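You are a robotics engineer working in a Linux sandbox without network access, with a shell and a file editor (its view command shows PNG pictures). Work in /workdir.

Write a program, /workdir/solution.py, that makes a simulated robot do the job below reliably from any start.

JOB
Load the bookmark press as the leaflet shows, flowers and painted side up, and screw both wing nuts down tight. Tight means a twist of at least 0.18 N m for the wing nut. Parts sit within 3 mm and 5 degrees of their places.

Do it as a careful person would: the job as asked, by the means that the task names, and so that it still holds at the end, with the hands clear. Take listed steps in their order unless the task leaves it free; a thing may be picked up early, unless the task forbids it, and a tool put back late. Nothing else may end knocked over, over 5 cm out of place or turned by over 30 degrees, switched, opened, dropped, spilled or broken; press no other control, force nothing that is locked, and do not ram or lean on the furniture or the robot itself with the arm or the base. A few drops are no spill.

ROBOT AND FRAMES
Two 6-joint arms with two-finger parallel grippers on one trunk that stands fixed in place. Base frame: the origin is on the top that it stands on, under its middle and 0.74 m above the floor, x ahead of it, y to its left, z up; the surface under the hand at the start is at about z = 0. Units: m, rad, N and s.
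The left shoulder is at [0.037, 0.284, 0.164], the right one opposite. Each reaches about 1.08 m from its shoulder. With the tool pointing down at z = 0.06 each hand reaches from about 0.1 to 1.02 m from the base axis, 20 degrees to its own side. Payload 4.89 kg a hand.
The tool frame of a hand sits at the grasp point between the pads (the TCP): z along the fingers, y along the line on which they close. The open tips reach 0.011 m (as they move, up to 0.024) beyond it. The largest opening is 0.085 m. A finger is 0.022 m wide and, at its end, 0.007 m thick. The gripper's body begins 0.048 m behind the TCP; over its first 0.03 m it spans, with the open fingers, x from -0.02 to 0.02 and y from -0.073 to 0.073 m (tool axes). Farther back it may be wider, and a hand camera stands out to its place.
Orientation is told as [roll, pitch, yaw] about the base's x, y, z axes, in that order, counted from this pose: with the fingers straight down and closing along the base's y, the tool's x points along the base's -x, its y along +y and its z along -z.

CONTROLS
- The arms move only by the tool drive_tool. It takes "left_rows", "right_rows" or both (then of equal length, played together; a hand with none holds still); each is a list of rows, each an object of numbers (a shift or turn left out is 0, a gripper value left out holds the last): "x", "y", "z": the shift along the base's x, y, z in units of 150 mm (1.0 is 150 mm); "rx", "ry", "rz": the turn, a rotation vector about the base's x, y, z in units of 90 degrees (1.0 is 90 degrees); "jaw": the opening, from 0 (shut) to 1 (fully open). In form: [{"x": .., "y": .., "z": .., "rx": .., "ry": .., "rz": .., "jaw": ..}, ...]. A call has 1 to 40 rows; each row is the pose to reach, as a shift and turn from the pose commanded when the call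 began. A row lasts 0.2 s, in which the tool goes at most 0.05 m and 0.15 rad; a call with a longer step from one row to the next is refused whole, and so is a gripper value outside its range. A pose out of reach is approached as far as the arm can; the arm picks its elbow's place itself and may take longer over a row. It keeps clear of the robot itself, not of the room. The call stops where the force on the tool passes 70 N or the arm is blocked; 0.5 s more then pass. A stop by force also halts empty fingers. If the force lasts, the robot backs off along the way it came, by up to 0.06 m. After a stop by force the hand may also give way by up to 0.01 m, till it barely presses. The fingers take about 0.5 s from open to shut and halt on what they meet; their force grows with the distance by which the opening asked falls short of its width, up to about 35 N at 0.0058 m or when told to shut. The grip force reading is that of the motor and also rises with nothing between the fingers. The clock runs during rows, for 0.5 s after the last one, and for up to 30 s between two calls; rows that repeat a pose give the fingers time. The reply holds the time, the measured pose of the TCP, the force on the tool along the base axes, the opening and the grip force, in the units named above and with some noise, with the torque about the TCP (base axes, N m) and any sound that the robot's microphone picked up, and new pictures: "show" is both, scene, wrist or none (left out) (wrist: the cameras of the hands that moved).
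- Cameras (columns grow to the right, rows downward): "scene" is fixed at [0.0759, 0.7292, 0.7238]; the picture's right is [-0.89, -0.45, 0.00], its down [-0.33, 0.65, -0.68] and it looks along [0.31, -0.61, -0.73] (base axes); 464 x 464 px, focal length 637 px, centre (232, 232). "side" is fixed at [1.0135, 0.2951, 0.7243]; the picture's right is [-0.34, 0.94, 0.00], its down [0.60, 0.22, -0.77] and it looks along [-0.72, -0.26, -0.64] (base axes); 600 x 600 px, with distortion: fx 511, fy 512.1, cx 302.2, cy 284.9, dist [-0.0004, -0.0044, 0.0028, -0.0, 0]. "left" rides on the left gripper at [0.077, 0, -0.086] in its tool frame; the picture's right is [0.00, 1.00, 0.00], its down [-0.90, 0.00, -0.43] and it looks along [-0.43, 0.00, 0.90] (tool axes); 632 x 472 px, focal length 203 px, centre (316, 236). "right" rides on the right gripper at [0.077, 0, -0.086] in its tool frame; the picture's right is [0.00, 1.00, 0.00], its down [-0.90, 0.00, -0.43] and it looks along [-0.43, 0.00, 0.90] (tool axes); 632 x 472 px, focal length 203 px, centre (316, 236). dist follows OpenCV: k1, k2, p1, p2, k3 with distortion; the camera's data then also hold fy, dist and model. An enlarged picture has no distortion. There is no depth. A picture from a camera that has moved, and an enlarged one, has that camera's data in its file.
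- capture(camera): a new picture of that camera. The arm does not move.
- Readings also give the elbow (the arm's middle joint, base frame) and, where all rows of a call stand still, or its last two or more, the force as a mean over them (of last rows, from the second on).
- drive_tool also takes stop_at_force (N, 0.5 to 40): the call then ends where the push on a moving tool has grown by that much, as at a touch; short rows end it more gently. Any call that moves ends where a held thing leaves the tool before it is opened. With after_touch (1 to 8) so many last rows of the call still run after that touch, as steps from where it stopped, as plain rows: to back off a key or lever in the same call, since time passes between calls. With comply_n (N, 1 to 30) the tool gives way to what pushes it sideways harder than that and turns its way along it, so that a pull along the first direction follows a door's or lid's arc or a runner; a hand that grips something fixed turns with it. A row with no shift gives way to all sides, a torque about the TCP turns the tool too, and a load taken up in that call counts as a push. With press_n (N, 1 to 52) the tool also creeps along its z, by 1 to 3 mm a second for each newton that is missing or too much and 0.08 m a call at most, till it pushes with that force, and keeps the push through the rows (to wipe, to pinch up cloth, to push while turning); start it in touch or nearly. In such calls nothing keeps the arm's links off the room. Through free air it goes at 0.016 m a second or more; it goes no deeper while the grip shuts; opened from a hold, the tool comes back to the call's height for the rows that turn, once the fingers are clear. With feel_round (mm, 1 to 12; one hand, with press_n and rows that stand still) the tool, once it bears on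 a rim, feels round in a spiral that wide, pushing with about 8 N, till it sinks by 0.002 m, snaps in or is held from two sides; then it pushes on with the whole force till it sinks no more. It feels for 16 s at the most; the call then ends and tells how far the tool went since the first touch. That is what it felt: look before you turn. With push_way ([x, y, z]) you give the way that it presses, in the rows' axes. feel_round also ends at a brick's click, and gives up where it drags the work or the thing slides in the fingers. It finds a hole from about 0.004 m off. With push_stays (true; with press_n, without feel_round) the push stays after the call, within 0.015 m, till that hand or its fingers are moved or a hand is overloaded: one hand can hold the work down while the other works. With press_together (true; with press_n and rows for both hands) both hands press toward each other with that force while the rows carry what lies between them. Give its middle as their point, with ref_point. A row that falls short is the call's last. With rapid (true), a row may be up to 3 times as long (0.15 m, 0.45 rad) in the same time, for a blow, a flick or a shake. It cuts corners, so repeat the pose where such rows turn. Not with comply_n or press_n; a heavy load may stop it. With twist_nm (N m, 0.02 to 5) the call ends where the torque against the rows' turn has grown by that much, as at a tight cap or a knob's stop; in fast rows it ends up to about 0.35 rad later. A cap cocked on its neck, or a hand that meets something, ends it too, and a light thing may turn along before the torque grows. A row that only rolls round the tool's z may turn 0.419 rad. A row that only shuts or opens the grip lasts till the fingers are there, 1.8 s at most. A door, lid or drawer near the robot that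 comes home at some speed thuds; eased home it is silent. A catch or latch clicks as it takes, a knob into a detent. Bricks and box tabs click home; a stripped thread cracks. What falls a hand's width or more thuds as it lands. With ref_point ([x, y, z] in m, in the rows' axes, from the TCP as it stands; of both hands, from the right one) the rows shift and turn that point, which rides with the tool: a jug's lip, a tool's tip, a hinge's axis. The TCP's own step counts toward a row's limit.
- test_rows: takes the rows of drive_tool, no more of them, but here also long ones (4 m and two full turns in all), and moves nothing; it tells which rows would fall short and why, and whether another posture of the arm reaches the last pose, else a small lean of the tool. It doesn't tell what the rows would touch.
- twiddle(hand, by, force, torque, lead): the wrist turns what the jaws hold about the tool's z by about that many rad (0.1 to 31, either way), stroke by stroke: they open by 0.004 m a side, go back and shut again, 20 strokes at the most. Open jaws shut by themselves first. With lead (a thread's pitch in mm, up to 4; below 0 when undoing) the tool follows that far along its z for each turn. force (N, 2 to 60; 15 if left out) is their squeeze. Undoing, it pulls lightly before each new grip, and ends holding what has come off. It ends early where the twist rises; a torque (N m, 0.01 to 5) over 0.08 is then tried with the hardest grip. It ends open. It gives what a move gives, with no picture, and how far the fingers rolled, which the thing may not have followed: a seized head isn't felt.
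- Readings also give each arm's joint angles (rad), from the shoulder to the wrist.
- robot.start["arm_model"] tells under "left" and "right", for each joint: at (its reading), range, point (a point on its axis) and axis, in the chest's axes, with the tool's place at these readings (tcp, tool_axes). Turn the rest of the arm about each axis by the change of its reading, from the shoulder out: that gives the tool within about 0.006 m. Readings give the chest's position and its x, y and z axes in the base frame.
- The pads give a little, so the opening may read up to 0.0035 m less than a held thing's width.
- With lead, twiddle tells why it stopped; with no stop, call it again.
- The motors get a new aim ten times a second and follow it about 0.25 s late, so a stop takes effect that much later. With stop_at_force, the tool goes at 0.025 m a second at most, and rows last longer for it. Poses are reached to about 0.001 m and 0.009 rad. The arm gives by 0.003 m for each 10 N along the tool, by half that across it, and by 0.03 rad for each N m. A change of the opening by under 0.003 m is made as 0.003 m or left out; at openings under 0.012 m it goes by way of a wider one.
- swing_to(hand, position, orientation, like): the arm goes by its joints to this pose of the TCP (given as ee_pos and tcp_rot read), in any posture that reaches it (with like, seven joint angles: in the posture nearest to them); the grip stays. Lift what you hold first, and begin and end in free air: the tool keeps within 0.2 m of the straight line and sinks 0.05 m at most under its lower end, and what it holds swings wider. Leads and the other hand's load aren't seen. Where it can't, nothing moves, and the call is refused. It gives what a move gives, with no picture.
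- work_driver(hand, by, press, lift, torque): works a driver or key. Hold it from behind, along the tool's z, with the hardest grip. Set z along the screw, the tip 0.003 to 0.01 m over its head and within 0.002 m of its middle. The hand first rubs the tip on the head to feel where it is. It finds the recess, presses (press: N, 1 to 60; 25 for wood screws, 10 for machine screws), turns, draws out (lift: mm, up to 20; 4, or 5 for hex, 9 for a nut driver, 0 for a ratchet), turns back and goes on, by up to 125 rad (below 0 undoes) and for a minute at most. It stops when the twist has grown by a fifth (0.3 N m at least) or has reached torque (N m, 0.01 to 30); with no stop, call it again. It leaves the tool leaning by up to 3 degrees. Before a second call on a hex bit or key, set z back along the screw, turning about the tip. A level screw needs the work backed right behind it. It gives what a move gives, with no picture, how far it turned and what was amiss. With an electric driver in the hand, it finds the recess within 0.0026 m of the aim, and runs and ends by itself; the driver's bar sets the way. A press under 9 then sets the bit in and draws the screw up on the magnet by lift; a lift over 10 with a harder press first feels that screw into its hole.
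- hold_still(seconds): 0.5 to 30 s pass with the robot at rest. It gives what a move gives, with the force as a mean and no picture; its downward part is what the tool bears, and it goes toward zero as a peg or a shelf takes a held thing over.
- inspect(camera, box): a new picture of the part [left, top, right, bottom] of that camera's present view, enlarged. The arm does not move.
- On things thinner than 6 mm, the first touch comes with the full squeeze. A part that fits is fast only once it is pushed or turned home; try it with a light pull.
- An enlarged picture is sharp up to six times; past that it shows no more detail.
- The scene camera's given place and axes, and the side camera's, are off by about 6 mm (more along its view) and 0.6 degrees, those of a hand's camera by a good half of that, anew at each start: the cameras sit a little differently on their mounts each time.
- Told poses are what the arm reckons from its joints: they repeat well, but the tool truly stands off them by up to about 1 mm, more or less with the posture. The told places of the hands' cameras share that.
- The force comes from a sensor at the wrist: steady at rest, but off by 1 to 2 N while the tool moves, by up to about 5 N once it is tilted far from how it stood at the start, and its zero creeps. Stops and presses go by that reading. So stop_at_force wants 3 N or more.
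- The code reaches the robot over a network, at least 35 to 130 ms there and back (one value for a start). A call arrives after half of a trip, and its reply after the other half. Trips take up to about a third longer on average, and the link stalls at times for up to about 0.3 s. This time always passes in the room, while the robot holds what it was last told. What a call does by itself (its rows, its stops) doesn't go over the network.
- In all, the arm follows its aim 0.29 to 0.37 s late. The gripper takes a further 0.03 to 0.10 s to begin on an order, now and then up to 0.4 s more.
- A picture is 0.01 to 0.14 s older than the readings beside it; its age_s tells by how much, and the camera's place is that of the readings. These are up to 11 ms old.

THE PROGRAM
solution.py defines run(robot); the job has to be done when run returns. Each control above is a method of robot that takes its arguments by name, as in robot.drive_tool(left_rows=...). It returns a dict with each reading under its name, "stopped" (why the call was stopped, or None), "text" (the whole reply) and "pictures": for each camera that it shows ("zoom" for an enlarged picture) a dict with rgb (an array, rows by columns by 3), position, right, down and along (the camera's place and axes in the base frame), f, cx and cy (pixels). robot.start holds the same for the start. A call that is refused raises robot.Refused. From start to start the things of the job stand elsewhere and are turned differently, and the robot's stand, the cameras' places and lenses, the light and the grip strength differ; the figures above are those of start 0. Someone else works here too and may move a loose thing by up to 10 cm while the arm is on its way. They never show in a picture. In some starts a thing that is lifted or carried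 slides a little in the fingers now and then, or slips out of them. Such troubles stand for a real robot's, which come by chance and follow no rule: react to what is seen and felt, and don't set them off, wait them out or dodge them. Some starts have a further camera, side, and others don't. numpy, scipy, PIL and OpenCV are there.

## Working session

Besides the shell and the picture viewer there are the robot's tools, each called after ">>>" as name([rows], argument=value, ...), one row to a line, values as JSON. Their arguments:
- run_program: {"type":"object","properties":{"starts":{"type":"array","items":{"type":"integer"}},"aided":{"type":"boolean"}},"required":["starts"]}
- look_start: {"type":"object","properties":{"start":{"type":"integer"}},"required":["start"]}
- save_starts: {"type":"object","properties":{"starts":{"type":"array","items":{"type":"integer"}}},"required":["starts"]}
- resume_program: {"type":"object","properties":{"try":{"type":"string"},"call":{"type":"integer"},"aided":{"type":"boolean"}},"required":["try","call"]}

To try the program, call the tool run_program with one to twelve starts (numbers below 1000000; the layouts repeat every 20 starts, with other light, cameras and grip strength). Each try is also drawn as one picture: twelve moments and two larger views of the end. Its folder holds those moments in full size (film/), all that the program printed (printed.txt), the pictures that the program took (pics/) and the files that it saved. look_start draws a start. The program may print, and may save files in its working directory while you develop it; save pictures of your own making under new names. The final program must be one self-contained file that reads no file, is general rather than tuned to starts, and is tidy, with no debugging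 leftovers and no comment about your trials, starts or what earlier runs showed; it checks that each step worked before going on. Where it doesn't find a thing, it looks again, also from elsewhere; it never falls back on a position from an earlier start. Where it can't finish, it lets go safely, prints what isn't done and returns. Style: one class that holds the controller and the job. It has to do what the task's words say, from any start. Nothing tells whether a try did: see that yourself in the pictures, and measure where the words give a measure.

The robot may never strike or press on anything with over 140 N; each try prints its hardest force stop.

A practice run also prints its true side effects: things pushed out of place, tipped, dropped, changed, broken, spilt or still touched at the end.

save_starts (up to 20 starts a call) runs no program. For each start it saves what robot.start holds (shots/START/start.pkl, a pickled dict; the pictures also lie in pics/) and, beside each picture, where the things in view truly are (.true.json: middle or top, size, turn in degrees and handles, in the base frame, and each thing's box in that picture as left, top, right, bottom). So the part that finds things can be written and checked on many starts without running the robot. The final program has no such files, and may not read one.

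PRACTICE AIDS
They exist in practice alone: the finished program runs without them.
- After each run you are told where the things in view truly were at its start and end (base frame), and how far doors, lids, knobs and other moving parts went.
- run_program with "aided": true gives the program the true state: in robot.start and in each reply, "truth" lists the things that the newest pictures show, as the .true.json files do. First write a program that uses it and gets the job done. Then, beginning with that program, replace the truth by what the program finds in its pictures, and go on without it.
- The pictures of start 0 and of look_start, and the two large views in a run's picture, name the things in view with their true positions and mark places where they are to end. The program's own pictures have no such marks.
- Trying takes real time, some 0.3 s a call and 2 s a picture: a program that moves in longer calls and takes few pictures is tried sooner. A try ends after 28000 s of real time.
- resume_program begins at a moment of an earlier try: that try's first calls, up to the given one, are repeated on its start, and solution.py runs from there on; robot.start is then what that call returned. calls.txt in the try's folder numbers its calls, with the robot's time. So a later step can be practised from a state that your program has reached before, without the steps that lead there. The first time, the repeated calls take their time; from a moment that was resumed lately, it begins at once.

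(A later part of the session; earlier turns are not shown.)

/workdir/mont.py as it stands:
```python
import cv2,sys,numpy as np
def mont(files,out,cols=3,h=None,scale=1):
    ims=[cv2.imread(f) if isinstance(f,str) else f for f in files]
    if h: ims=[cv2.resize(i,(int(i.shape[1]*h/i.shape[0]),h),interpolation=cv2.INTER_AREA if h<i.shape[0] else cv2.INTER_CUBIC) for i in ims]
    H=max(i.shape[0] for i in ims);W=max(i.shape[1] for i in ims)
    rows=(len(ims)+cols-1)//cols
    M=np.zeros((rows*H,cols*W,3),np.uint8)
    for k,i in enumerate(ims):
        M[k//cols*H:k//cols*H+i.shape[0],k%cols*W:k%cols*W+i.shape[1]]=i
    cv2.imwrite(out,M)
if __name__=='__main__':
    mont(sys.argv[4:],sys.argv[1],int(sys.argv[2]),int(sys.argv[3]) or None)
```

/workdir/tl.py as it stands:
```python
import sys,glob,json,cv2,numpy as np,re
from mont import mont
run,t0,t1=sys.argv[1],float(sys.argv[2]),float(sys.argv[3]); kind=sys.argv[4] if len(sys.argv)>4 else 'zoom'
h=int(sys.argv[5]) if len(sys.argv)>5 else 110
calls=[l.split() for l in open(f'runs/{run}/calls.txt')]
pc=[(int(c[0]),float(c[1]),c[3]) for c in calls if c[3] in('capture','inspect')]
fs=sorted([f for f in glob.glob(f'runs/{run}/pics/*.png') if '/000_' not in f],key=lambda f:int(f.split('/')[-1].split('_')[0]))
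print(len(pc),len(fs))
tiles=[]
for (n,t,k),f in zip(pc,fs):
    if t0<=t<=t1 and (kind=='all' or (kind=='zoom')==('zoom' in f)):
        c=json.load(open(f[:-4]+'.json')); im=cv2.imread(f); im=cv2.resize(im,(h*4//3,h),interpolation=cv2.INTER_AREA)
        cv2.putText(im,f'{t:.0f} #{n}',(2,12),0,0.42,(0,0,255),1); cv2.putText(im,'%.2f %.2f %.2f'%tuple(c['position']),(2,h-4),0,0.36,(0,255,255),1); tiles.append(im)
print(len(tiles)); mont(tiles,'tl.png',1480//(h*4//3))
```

```bash
cd /workdir && sed -n 1250,1620p solution.py
```

```text
            middle, grey, count = np.array([0.35, self.middle, 0.01 + on_press * self.stack_top()]), 0, 1e-3
            for view in views:
                image, valid, points = top_view(view, middle, 0.6, 0.003)
                valid &= norm(points[..., :2] - view["camera"][:2, 3], axis=2) < 0.38
                tints = chroma(image) - self.wood[view["hand"]]
                likeness = np.exp(-0.5 * (norm(tints - TINT["steel"], axis=2) / 0.1) ** 2)
                grey, count = grey + valid * likeness, count + valid
            grey = (grey / count).astype(np.float32)
            spots = cv2.GaussianBlur(grey, (0, 0), 2) - 1.5 * cv2.GaussianBlur(grey, (0, 0), 8)
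            peaks = (spots == cv2.dilate(spots, np.ones((13, 13)))) & (spots > 0.04)
            for place, strength in zip(points[peaks], spots[peaks]):
                ahead, aside = apply(inv(self.leaflet), place)[:2]
                off_press = np.max(np.abs(apply(inv(self.press), place))[:2] - (0.1, 0.035))
                on_table = place[0] > 0.05 and abs(place[1] - self.middle) < 0.57 and ahead < 0.19 * (abs(aside) > 0.22)
                if on_table and (off_press < 0) == on_press:
                    found.append((strength * (1 if off_press > 0.015 else 0.3), place))
        return [place for _, place in sorted(found, key=lambda spot: -spot[0])[:16]]

    def best_nut(self, views, starts, freedom):
        return max((fit(views, self.nut, start, freedom, 0.0015) for start in starts),
                   key=lambda result: result[1], default=(None, 0))

    def examine(self, place, attitudes):
        """(pose, support) of what looks most like a nut near this place, from two enlarged pictures."""
        guesses = [frame(place, rot(UP * yaw * DEG) @ rot([slope * DEG, 0, 0]) @ rot(UP * roll * DEG))
                   for slope, roll in attitudes for yaw in range(0, 360 if slope % 180 else 180, 12)]
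        views, zooms, sightings = [], [], []
        for view in self.look_twice(place):
            views.append(view)
            zooms.append(self.magnify(view, place, 0.08))
            matches = itertools.islice(search(zooms[-1], self.nut, guesses, 0.02, 0.0007), 16)
            fits = [fit(zooms[-1:], self.nut, match, (0.005,) * 3 + (0.2,) * 3, 0.0015) for match in matches]
            sightings.append([pose for pose, _ in sorted(fits, key=lambda result: -result[1])[:4]])
        starts, eyes = [], [zoom["camera"][:3, 3] for zoom in zooms]
        for pair in itertools.product(*sightings):
            rays = np.column_stack([pose[:3, 3] - eye for pose, eye in zip(pair, eyes)])
            lengths = np.linalg.lstsq(rays * [1, -1], eyes[1] - eyes[0], rcond=None)[0]
            starts += [frame((sum(eyes) + rays @ lengths) / 2, pose[:3, :3]) for pose in pair]
        self.see_board(views, place)
        return self.best_nut(zooms, starts, (0.005,) * 3 + (0.2,) * 3)

    def find_nut(self):
        """The pose of a nut that is not yet on its way down a bolt, looked for where it was last and then all over."""
        def places():
            """Yield where to look, and what support ends the search there."""
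            if self.last_place is not None:
                below = self.last_place * [1, 1, 0]
                yield below + UP * (0.008 + lift_over(below[None], self.clutter())), 0.4
            views = [view for hand in self.hands_for([0, 0]) for view in self.survey(hand, OVERVIEW)]
            self.see_press(views[::len(OVERVIEW)])
            yield from zip(self.steel_spots(views), itertools.count(0.52, -0.02))

        best, best_support = None, 0
        for place, enough in places():
            nut, support = self.examine(place, NUT_ATTITUDES)
            if support > 0.4 and all(norm(nut[:3, 3] - self.bolt(end)) > 0.015 for end in self.nuts):
                afloat = room(apply(nut, self.nut["edges"][:, 0]), self.clutter())
                support *= self.trust(nut)
                if abs(afloat) < 0.0035 and support > best_support:
                    best, best_support = shifted(nut, -afloat * UP), support
            if best_support > enough:
                break
        if best is None:
            raise RuntimeError("no loose wing nut was found")
        self.last_place = best[:3, 3]
        return best

    @staticmethod
    def ways_to_set_down(held):
        """(cost, yaw, pitch), best first: leave the nut standing, or else lying on its boss where it is easily had."""
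        ways = []
        for pitch, yaw in itertools.product(range(-20, 71, 3), (0, -90, 90)):
            slope = tilt(tool_at([0, 0, 0], 0, pitch * DEG) @ held) / DEG
            cost = slope + abs(yaw) / 3 if slope < 37 else 140 + 2 * abs(slope - 94) - abs(yaw) / 3
            ways.append((cost + abs(pitch) / 10, yaw * DEG, pitch * DEG))
        return sorted(ways)

    def nut_pinches(self, nut):
        """(cost, tool's pose) of the pinches across the wing tips that the hand has room for, the best first."""
        solids, reach, pinches = self.clutter(), finger_reach(NUT_OPENING), []
        tips = apply(nut, [[[x * NUT_SPAN / 2, y * 0.001, 0.006] for y in (-1, 1)] for x in (-1, 1)])
        for side, skew, pitch in itertools.product((-1, 1), (0, -10, 10), (0, -10, -20, 20, 35, 50)):
            roll, choices = -side * np.arcsin(nut[2, 0]), []
            yaw, bank = heading(nut) + (90 * side + skew) * DEG, roll - np.clip(roll, -0.35, 0.35)
            axes = tool_at([0, 0, 0], yaw, pitch * DEG, bank)
            for offset in (0, -0.002, 0.002, -0.004, 0.004, -0.006, 0.006):
                tool = shifted(axes, tips.mean((0, 1)) - apply(axes, [offset, 0, reach - 0.004]))
                points = apply(tool, gripper_points(NUT_OPENING))
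                tool = shifted(tool, UP * max(lift_over(points, solids), -np.ptp(tips[..., 2].mean(1)) / 2))
                x, _, z = apply(inv(tool), tips).T
                overlap = np.minimum(0.009 - np.abs(x), reach - z).max(0).min()
                choices.append((overlap - abs(offset) / 10, tool))
            overlap, tool = max(choices, key=lambda choice: choice[0])
            held = inv(tool) @ nut
            effort = -100 if held[2, 2] < -np.cos(5 * DEG) else self.ways_to_set_down(held)[0][0]
            risk = 3 * abs(skew) + abs(pitch) / 3 + 100 * np.exp(-max(overlap, 0) / 0.0012)
            pinches += [(effort + risk * (1 + len(self.misses)), tool)] * int(overlap > 0.0005)
        return sorted(pinches, key=lambda pinch: pinch[0])

    def nut_grabs(self, nut):
        """(cost, tool's pose) of grips on any part of a nut, the best first.

        The hand may lean away from the press, if the nut lies beside it, or else from the arm's base.
        """
        solids, body, grabs = self.clutter(), apply(nut, self.nut["edges"][:, 0]), []
        spine = apply(self.press, np.clip(apply(inv(self.press), nut[:3, 3]), [-BOLT_X, 0, 0], [BOLT_X, 0, 1]))
        outward = nut[:3, 3] - spine if 0.03 < norm(nut[:3, 3] - spine) < 0.075 else self.from_base(nut[:3, 3])
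        for yaw, lean in itertools.product(range(0, 360, 15), (0, 16, 32)):
            axes = frame(axes=rot(np.cross(UP, outward) / norm(outward) * lean * DEG)) @ tool_at([0, 0, 0], yaw * DEG)
            choices = []
            for offset in np.linspace(-0.009, 0.009, 7):
                tool = shifted(axes, nut[:3, 3] - apply(axes, [offset, 0, finger_reach(NUT_OPENING) - 0.007]))
                tool = shifted(tool, UP * max(lift_over(apply(tool, gripper_points(NUT_OPENING)), solids), -0.004))
                x, y, z = apply(inv(tool), body).T
                share = np.mean((np.abs(x) < 0.01) & (z < finger_reach(NUT_OPENING) - 0.001))
                choices.append((share * (np.abs(y).max() < NUT_OPENING / 2 - 0.0015), tool))
            share, tool = max(choices, key=lambda choice: choice[0])
            grabs += [(lean - 200 * share, tool)] * int(share > 0.2)
        return sorted(grabs, key=lambda grab: grab[0])

    def nut_grips(self, nut):
        """Lists of about equally good grips on a nut: pinches before grabs, and what has just failed last."""
        ranks = {}
        for kind, grips in enumerate((self.nut_pinches(nut), self.nut_grabs(nut))):
            for cost, tool in grips:
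                failed = sum(gap(tool, old)[0] < 0.015 and abs(tool[:3, 1] @ old[:3, 1]) > 0.8 for old in self.misses)
                ranks.setdefault((failed, kind, (cost - grips[0][0]) // 60), []).append(tool)
        return [ranks[rank] for rank in sorted(ranks)]

    def take_nut(self, nut):
        """Grip a nut and lift it. Returns the hand and the nut's pose in the tool's frame."""
        place = nut[:3, 3]
        choices = [(hand, tool) for grips in self.nut_grips(nut) for hand in self.hands_for(place) for tool in grips]
        for hand, tool in choices:
            path = self.plan(self.choose(hand, place), shifted(tool, 0.04 * UP), tool, opening=NUT_OPENING)
            if path:
                break
        else:
            self.decoys.append(place)
            raise RuntimeError("the wing nut is out of reach")
        self.grip(hand, NUT_OPENING)
        self.go(hand, path)
        zoom = self.magnify(self.look(hand), place, 0.05)
        starts = [nut, *itertools.islice(search(zoom, self.nut, [nut], 0.005, 0.0005), 2)]
        seen, support = self.best_nut([zoom], starts, (0.0007,) * 3 + (0.03,) * 3)
        self.misses.append(tool)
        if support < 0.36:
            self.decoys.append(place)
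            raise RuntimeError("the wing nut is no longer where it was")
        tool = shifted(tool, (seen - nut)[:3, 3])
        self.settle(hand, shifted(tool, 0.016 * UP))
        touched = self.lower(hand, shifted(tool, -0.002 * UP))
        if self.pose(hand)[2, 3] > tool[2, 3] + 0.0035:
            raise RuntimeError("the fingers met something beside the wing nut")
        if touched:   # the tips move forward as they shut
            self.move(hand, self.pose(hand) @ frame(-0.001 * UP))
        held = self.take_hold(hand, seen, (0.009, NUT_SPAN + 0.004), [seen])
        self.misses = []
        with contextlib.suppress(*MISHAPS):
            held = self.see_held_nut(self.look(hand), held, 0.5)
        return hand, held

    def ready_for_bolt(self, hand, held):
        """Whether the hand has the nut upright and by its wing tips."""
        return held[2, 2] < -np.cos(5 * DEG) and self.opening(hand) > NUT_SPAN - 0.004

    def set_down(self, hand, held):
        """Put the held nut on the hand's rest board, standing if the hand can lean far enough."""
        points = np.r_[apply(held, self.nut["edges"][:, 0]), finger_corners(NUT_SPAN)]
        spots = apply(self.boards[hand], grid([-0.008], SIDE[hand] * np.array([0.084, 0.034])))
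        for (_, yaw, pitch), spot in itertools.product(self.ways_to_set_down(held), spots):
            tool = tool_at([0, 0, 0], yaw, pitch)
            tool = shifted(tool, [*(spot - apply(tool, held[:3, 3]))[:2], BOARD_TOP - apply(tool, points)[:, 2].min()])
            path = self.plan(hand, shifted(tool, 0.025 * UP), tool)
            if path:
                break
        else:
            raise RuntimeError("there is no room to set the wing nut down")
        self.go(hand, path)
        self.lower(hand, shifted(tool, -0.012 * UP), 0.017)
        self.check_grip(hand)
        self.release(hand)
        self.rise(hand, TRAVEL_Z)

    def see_held_nut(self, view, held, least_support=0.3):
        """The held nut's pose in the tool's frame, measured anew."""
        self.check_grip(view["hand"])
        tool = self.pose(view["hand"])
        zoom = self.magnify(view, apply(tool, held[:3, 3]), 0.04)
        slides = itertools.product((0, -9, 9, -18, 18), range(-20, 21, 10), [0])
        guesses = [tool @ frame(held[:3, 3], rot(np.array(slide) * DEG) @ held[:3, :3]) for slide in slides]
        starts = [tool @ held, *itertools.islice(search(zoom, self.nut, guesses, 0.008, 0.0004), 6)]
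        nut, support = self.best_nut([zoom], starts, (0.003, 0.003, 0.001, 0.1, 0.05, 0.05))
        if support < least_support:
            raise RuntimeError("the wing nut is not seen in the hand")
        return inv(tool) @ nut

    def stroke_start(self, hand, end):
        """A yaw from which this hand can turn half a turn and a little more over the bolt, or None."""
        place = self.bolt(end) + 0.023 * UP
        for yaw in np.array([95, 60, 130, 25, 160, -10]) * DEG:
            sweep = [tool_at(place, yaw - turn) for turn in (0, 1.7, 3.4)]
            if self.plan(hand, tool_at([*place[:2], TRAVEL_Z], yaw), *sweep, opening=0.042):
                return yaw
        return None

    def start_thread(self, hand, held):
        """Set the upright nut on a free bolt and give it its first half turn; let go only if the thread took it."""
        def twirl(angle):
            axis = self.pose(hand)[:3, :3] @ held[:3, 3]
            self.turn(hand, angle, 0.2, press_n=3, twist_nm=0.12, ref_point=axis.tolist())
            self.check_grip(hand)

        for end in sorted({-1, 1} - set(self.nuts), key=lambda end: -self.bolt(end)[1] * SIDE[hand]):
            yaw = self.stroke_start(hand, end)
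            if yaw is not None:
                break
        else:
            raise RuntimeError("the free bolt is out of reach")
        for attempt, aside in enumerate((0, 0, 0.0007, -0.0007)):
            heights = (0.1,) * (attempt == 1) + (0, 0.1, 0, 0.18, 0)
            (top,), held = self.sight_bolts(hand, lambda: tool_at([*self.bolt(end)[:2], TRAVEL_Z + 0.01], yaw), [end],
                                            lambda view: self.see_held_nut(view, held), heights)
            if not self.ready_for_bolt(hand, held):
                return self.set_down(hand, held)
            tool = tool_at([0, 0, 0], yaw)
            tool = shifted(tool, top - apply(tool @ held, [0, 0, -NUT_HEIGHT / 2]) + aside * tool[:3, 0])
            self.settle(hand, shifted(tool, 0.004 * UP))
            touched = self.lower(hand, shifted(tool, -0.007 * UP), 0.011)
            if not touched or self.pose(hand)[2, 3] > tool[2, 3] - 0.0015:
                continue
            twirl(-np.pi)
            if self.pose(hand)[2, 3] < tool[2, 3] - THREAD_BITE:
                self.ease_off(hand)
                self.release(hand)
                self.rise(hand, TRAVEL_Z)
                self.last_place = None
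                self.nuts.append(end)
                return None
            twirl((yaw + 1 - lean_and_yaw(self.pose(hand))[1]) % (2 * np.pi) - 1)
        raise RuntimeError("the wing nut did not go onto the bolt")

    def off_bolt(self, nut, end):
        return norm((nut[:3, 3] - self.bolt(end))[:2])

    def see_nut_on_bolt(self, end):
        """The pose of the nut on this bolt. If it is gone, the bolt counts as free again."""
        for _ in range(2):
            nut, support = self.examine(self.bolt(end) + 0.003 * UP, NUT_ATTITUDES[:1])
            if support < 0.4 or self.off_bolt(nut, end) > 0.002:
                self.recheck_press(self.active)
            if support > 0.4 and self.off_bolt(nut, end) < 0.005:
                return nut
        self.tight.discard(end)
        if self.see_bolt(self.look(self.active), end) is not None:
            self.nuts.remove(end)
        raise RuntimeError("the wing nut is not seen on its bolt")

    def grip_wings(self, hand):
        if not 0.0015 < self.grip(hand, 0) < 0.007:
            raise RuntimeError("the fingers do not hold the wings")

    def screw_down(self, hand, nut, top_yaw, seated):
        """Grip the wings by their faces, run the nut down stroke by stroke and tighten it."""
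        yaw, end_yaw = top_yaw - (top_yaw - heading(nut)) % np.pi, top_yaw - np.pi - 0.2
        place = nut[:3, 3] + UP * (0.0028 + finger_reach(0.003))
        self.grip(hand, 0.042)
        self.travel(hand, tool_at(place + 0.02 * UP, yaw))
        self.settle(hand, tool_at(place + 0.012 * UP, yaw))
        if self.lower(hand, tool_at(place, yaw)):
            raise RuntimeError("the fingers met something above the wing nut")
        unloaded, free_run = self.now[hand + "_moment"][2], nut[2, 3] - NUT_HEIGHT / 2 - self.stack_top()
        self.grip_wings(hand)
        first_yaw, slack, lead = yaw, 0, THREAD_PITCH / (2 * np.pi)
        for _ in range(90):
            yaw += wrap(lean_and_yaw(self.pose(hand))[1] - yaw)
            sunk, angle = min((first_yaw - yaw) * lead, free_run + 0.001), yaw - end_yaw - 0.05
            if angle < 0.1:
                self.ease_off(hand)
                self.grip(hand, 0.042)
                self.turn(hand, np.pi, 0.4, self.pose(hand)[2, 3] - (place[2] - sunk))
                self.grip_wings(hand)
                yaw, first_yaw = yaw + np.pi, first_yaw + np.pi
            elif not seated:
                if free_run - sunk > 0.0015:
                    seated = self.turn(hand, -angle, 0.3, angle * lead, twist_nm=0.09)
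                else:
                    self.turn(hand, 0, 0.1, press_n=HOLD_DOWN)
                    seated = self.turn(hand, -angle, 0.1, press_n=HOLD_DOWN, twist_nm=0.11)
                yaw, slack = yaw - angle / 2, 0
            else:
                self.turn(hand, -0.07, 0.1, press_n=HOLD_DOWN)
                twist = self.now[hand + "_moment"][2] - unloaded
                if twist >= TWIST:
                    self.ease_off(hand)
                    self.grip(hand, 0.042)
                    self.rise(hand, TRAVEL_Z)
                    return
                slack += twist < 0.08
                seated = slack < 5
                if not seated:
                    self.ease_off(hand)
        raise RuntimeError("the wing nut does not come tight")

    def tighten(self, end):
        """Screw the nut on this bolt tight, and see that it sits on the board."""
        nut = self.see_nut_on_bolt(end)
        for hand in self.hands_for(nut[:3, 3]):
            yaw = self.stroke_start(self.choose(hand), end)
            if yaw is not None:
                break
        else:
            raise RuntimeError("the wing nut on the bolt is out of reach")
        self.screw_down(hand, nut, yaw, end in self.tight)
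        self.tight.discard(end)
        if self.see_nut_on_bolt(end)[2, 3] - NUT_HEIGHT / 2 > self.stack_top() + 0.002:
            raise RuntimeError("the wing nut has stopped above the board")
        self.tight.add(end)

    def fasten(self):
        """Bring one more nut onto a bolt, standing it up first if need be, and screw it tight."""
        for _ in range(6):
            for end in set(self.nuts) - self.tight:
                return self.tighten(end)
            nut = self.find_nut()
            perched = [end for end in (-1, 1) if self.off_bolt(nut, end) < 0.003 and tilt(nut) < 8 * DEG]
            if perched:
                self.nuts += perched
                self.last_place = None
                continue
            hand, held = self.take_nut(nut)
            if self.ready_for_bolt(hand, held):
                self.start_thread(hand, held)
            else:
                self.set_down(hand, held)
        raise RuntimeError("the wing nut could not be stood up")

    # ------------------------------------------------------------ the job

    def run(self):
        try:
            for hand in SIDE:
                self.rise(hand, 0.34)
            self.persist(3, self.take_stock)
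            for kind in ORDER:
                self.last_place = None
                if self.places[kind]:
                    self.free_rails.insert(0, self.places[kind].pop())
                    self.last_place = self.free_rails[0][:3, 3]
                self.persist(12, self.lay, kind)
            self.last_place = None
            while len(self.tight) < 2:
                self.persist(12, self.fasten)
            self.persist(3, self.tighten, self.nuts[0])
        except MISHAPS as trouble:
            print(f"Stopped: {trouble}.")
        try:
            for hand in SIDE:
                self.let_go(hand)
                self.park(hand)
        except MISHAPS as trouble:
            print(f"The hands are not parked: {trouble}.")
        left = [f"lay the {kind}" for kind in ORDER[len(self.stack) - 1:]]
        left += ["screw a wing nut tight"] * (2 - len(self.tight))
        print("Not done: " + ", ".join(left) + "." if left else "The press is loaded and both wing nuts are tight.")


def run(robot):
    BookmarkPress(robot).run()
```

```bash
cd /workdir && for s in 800 801 802 803 804 805 806 807 808 809; do echo -n "$s: "; wc -l < runs/070_start$s/calls.txt; done; head -5 runs/070_start801/calls.txt; sed -n 300,310p runs/070_start801/calls.txt | cut -c1-200; python3 tl.py 070_start801 0 1700 zoom 66
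```

```text
800: 837
801: 1148
802: 814
803: 762
804: 1000
805: 966
806: 774
807: 881
808: 949
809: 816
1 1.3 s drive_tool
2 2.4 s drive_tool
3 2.5 s test_rows
4 5.2 s drive_tool
5 6.3 s drive_tool
300 417.6 s drive_tool
301 420.3 s drive_tool
302 420.4 s capture
303 421.5 s drive_tool
304 422.6 s drive_tool
305 423.7 s drive_tool
306 424.8 s drive_tool
307 429.5 s drive_tool
308 430.6 s drive_tool
309 432.3 s drive_tool
310 433.8 s drive_tool
282 282
119
```

View /workdir/tl.png

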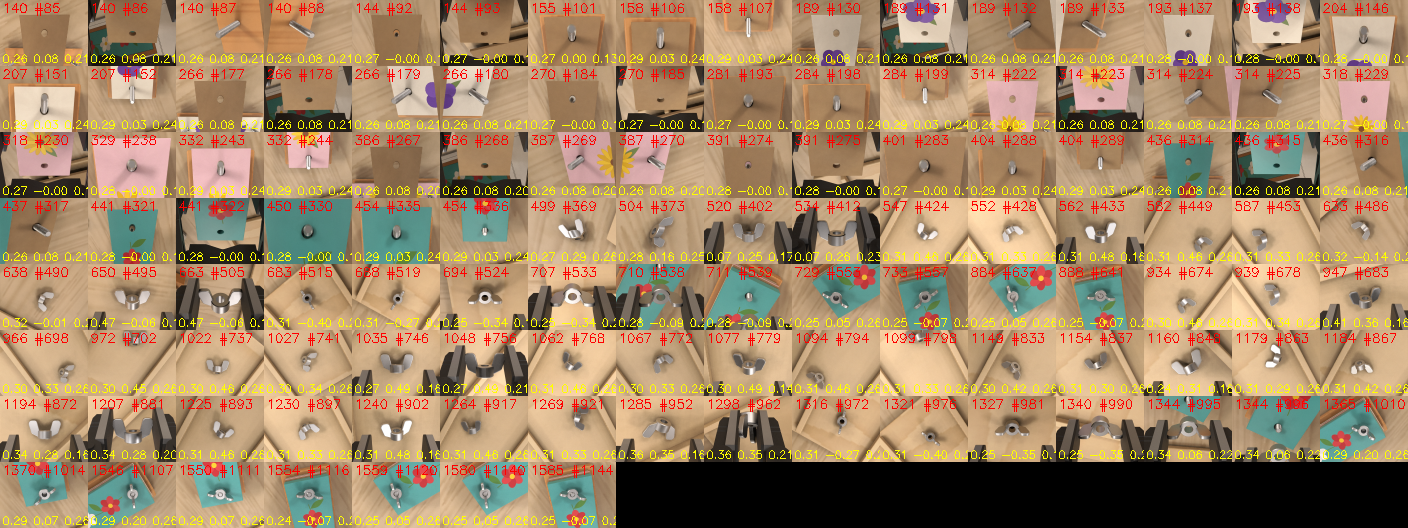

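```bash
cd /workdir && python3 tl.py 070_start801 495 600 zoom 200 && cp tl.png a.png && python3 tl.py 070_start801 930 1345 zoom 150; awk '$2>=547 && $2<=590' runs/070_start801/calls.txt | tr '\n' ';'; echo; awk '$2>=939 && $2<=1100' runs/070_start801/calls.txt | sed 's/drive_tool/D/; s/test_rows/t/; s/ s / /' | tr '\n' ';'
```

```text
282 282
9
282 282
34
422 547.3 s drive_tool;423 547.4 s capture;424 547.4 s inspect;425 548.5 s test_rows;426 552.4 s drive_tool;427 552.4 s capture;428 552.5 s inspect;429 555.3 s test_rows;430 556.8 s drive_tool;431 562.1 s drive_tool;432 562.1 s capture;433 562.2 s inspect;434 563.3 s drive_tool;435 564.4 s drive_tool;436 565.5 s drive_tool;437 566.6 s drive_tool;438 569.5 s drive_tool;439 570.7 s drive_tool;440 573.5 s drive_tool;441 574.7 s drive_tool;442 576.0 s drive_tool;443 577.1 s drive_tool;444 578.2 s drive_tool;445 579.5 s drive_tool;446 579.6 s test_rows;447 581.6 s drive_tool;448 581.7 s capture;449 581.8 s inspect;450 582.9 s test_rows;451 586.7 s drive_tool;452 586.8 s capture;453 586.9 s inspect;454 589.9 s drive_tool;455 590.0 s test_rows;
679 941.3 t;680 942.6 D;681 946.9 D;682 947.0 capture;683 947.0 inspect;684 948.2 D;685 949.3 D;686 950.4 D;687 951.5 D;688 954.3 D;689 955.4 D;690 957.2 D;691 958.5 D;692 960.0 D;693 961.1 D;694 962.4 D;695 962.5 t;696 966.4 D;697 966.5 capture;698 966.5 inspect;699 967.7 t;700 971.6 D;701 971.6 capture;702 971.7 inspect;703 974.8 D;704 974.8 t;705 977.3 D;706 977.4 capture;707 977.5 t;708 979.5 D;709 979.6 capture;710 979.7 t;711 983.6 D;712 983.6 capture;713 983.8 t;714 990.5 D;715 990.5 capture;716 990.6 t;717 994.5 D;718 995.6 D;719 995.6 t;720 998.1 D;721 998.2 capture;722 998.3 t;723 1000.4 D;724 1000.4 capture;725 1000.5 t;726 1004.4 D;727 1004.5 capture;728 1004.6 t;729 1011.3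 D;730 1011.4 capture;731 1014.2 t;732 1018.1 D;733 1019.2 D;734 1019.3 t;735 1022.0 D;736 1022.0 capture;737 1022.1 inspect;738 1023.1 t;739 1027.0 D;740 1027.1 capture;741 1027.2 inspect;742 1029.6 t;743 1030.9 D;744 1035.2 D;745 1035.2 capture;746 1035.3 inspect;747 1036.5 D;748 1037.5 D;749 1038.7 D;750 1039.7 D;751 1042.7 D;752 1043.8 D;753 1046.7 D;754 1048.2 D;755 1048.3 capture;756 1048.3 inspect;757 1048.6 t;758 1048.7 t;759 1048.7 t;760 1051.8 D;761 1055.0 D;762 1056.3 D;763 1057.8 D;764 1059.1 D;765 1059.2 t;766 1061.9 D;767 1062.0 capture;768 1062.0 inspect;769 1063.1 t;770 1067.0 D;771 1067.1 capture;772 1067.2 inspect;773 1069.7 t;774 1069.8 t;775 1069.9 t;776 1071.3 D;777 1076.8 D;778 1076.9 capture;779 1077.0 inspect;780 1078.1 D;781 1079.2 D;782 1080.3 D;783 1081.4 D;784 1084.2 D;785 1085.3 D;786 1086.5 D;787 1087.8 D;788 1089.3 D;789 1090.4 D;790 1091.9 D;791 1092.0 t;792 1094.3 D;793 1094.4 capture;794 1094.4 inspect;795 1095.3 t;796 1099.2 D;797 1099.3 capture;798 1099.3 inspect;
```

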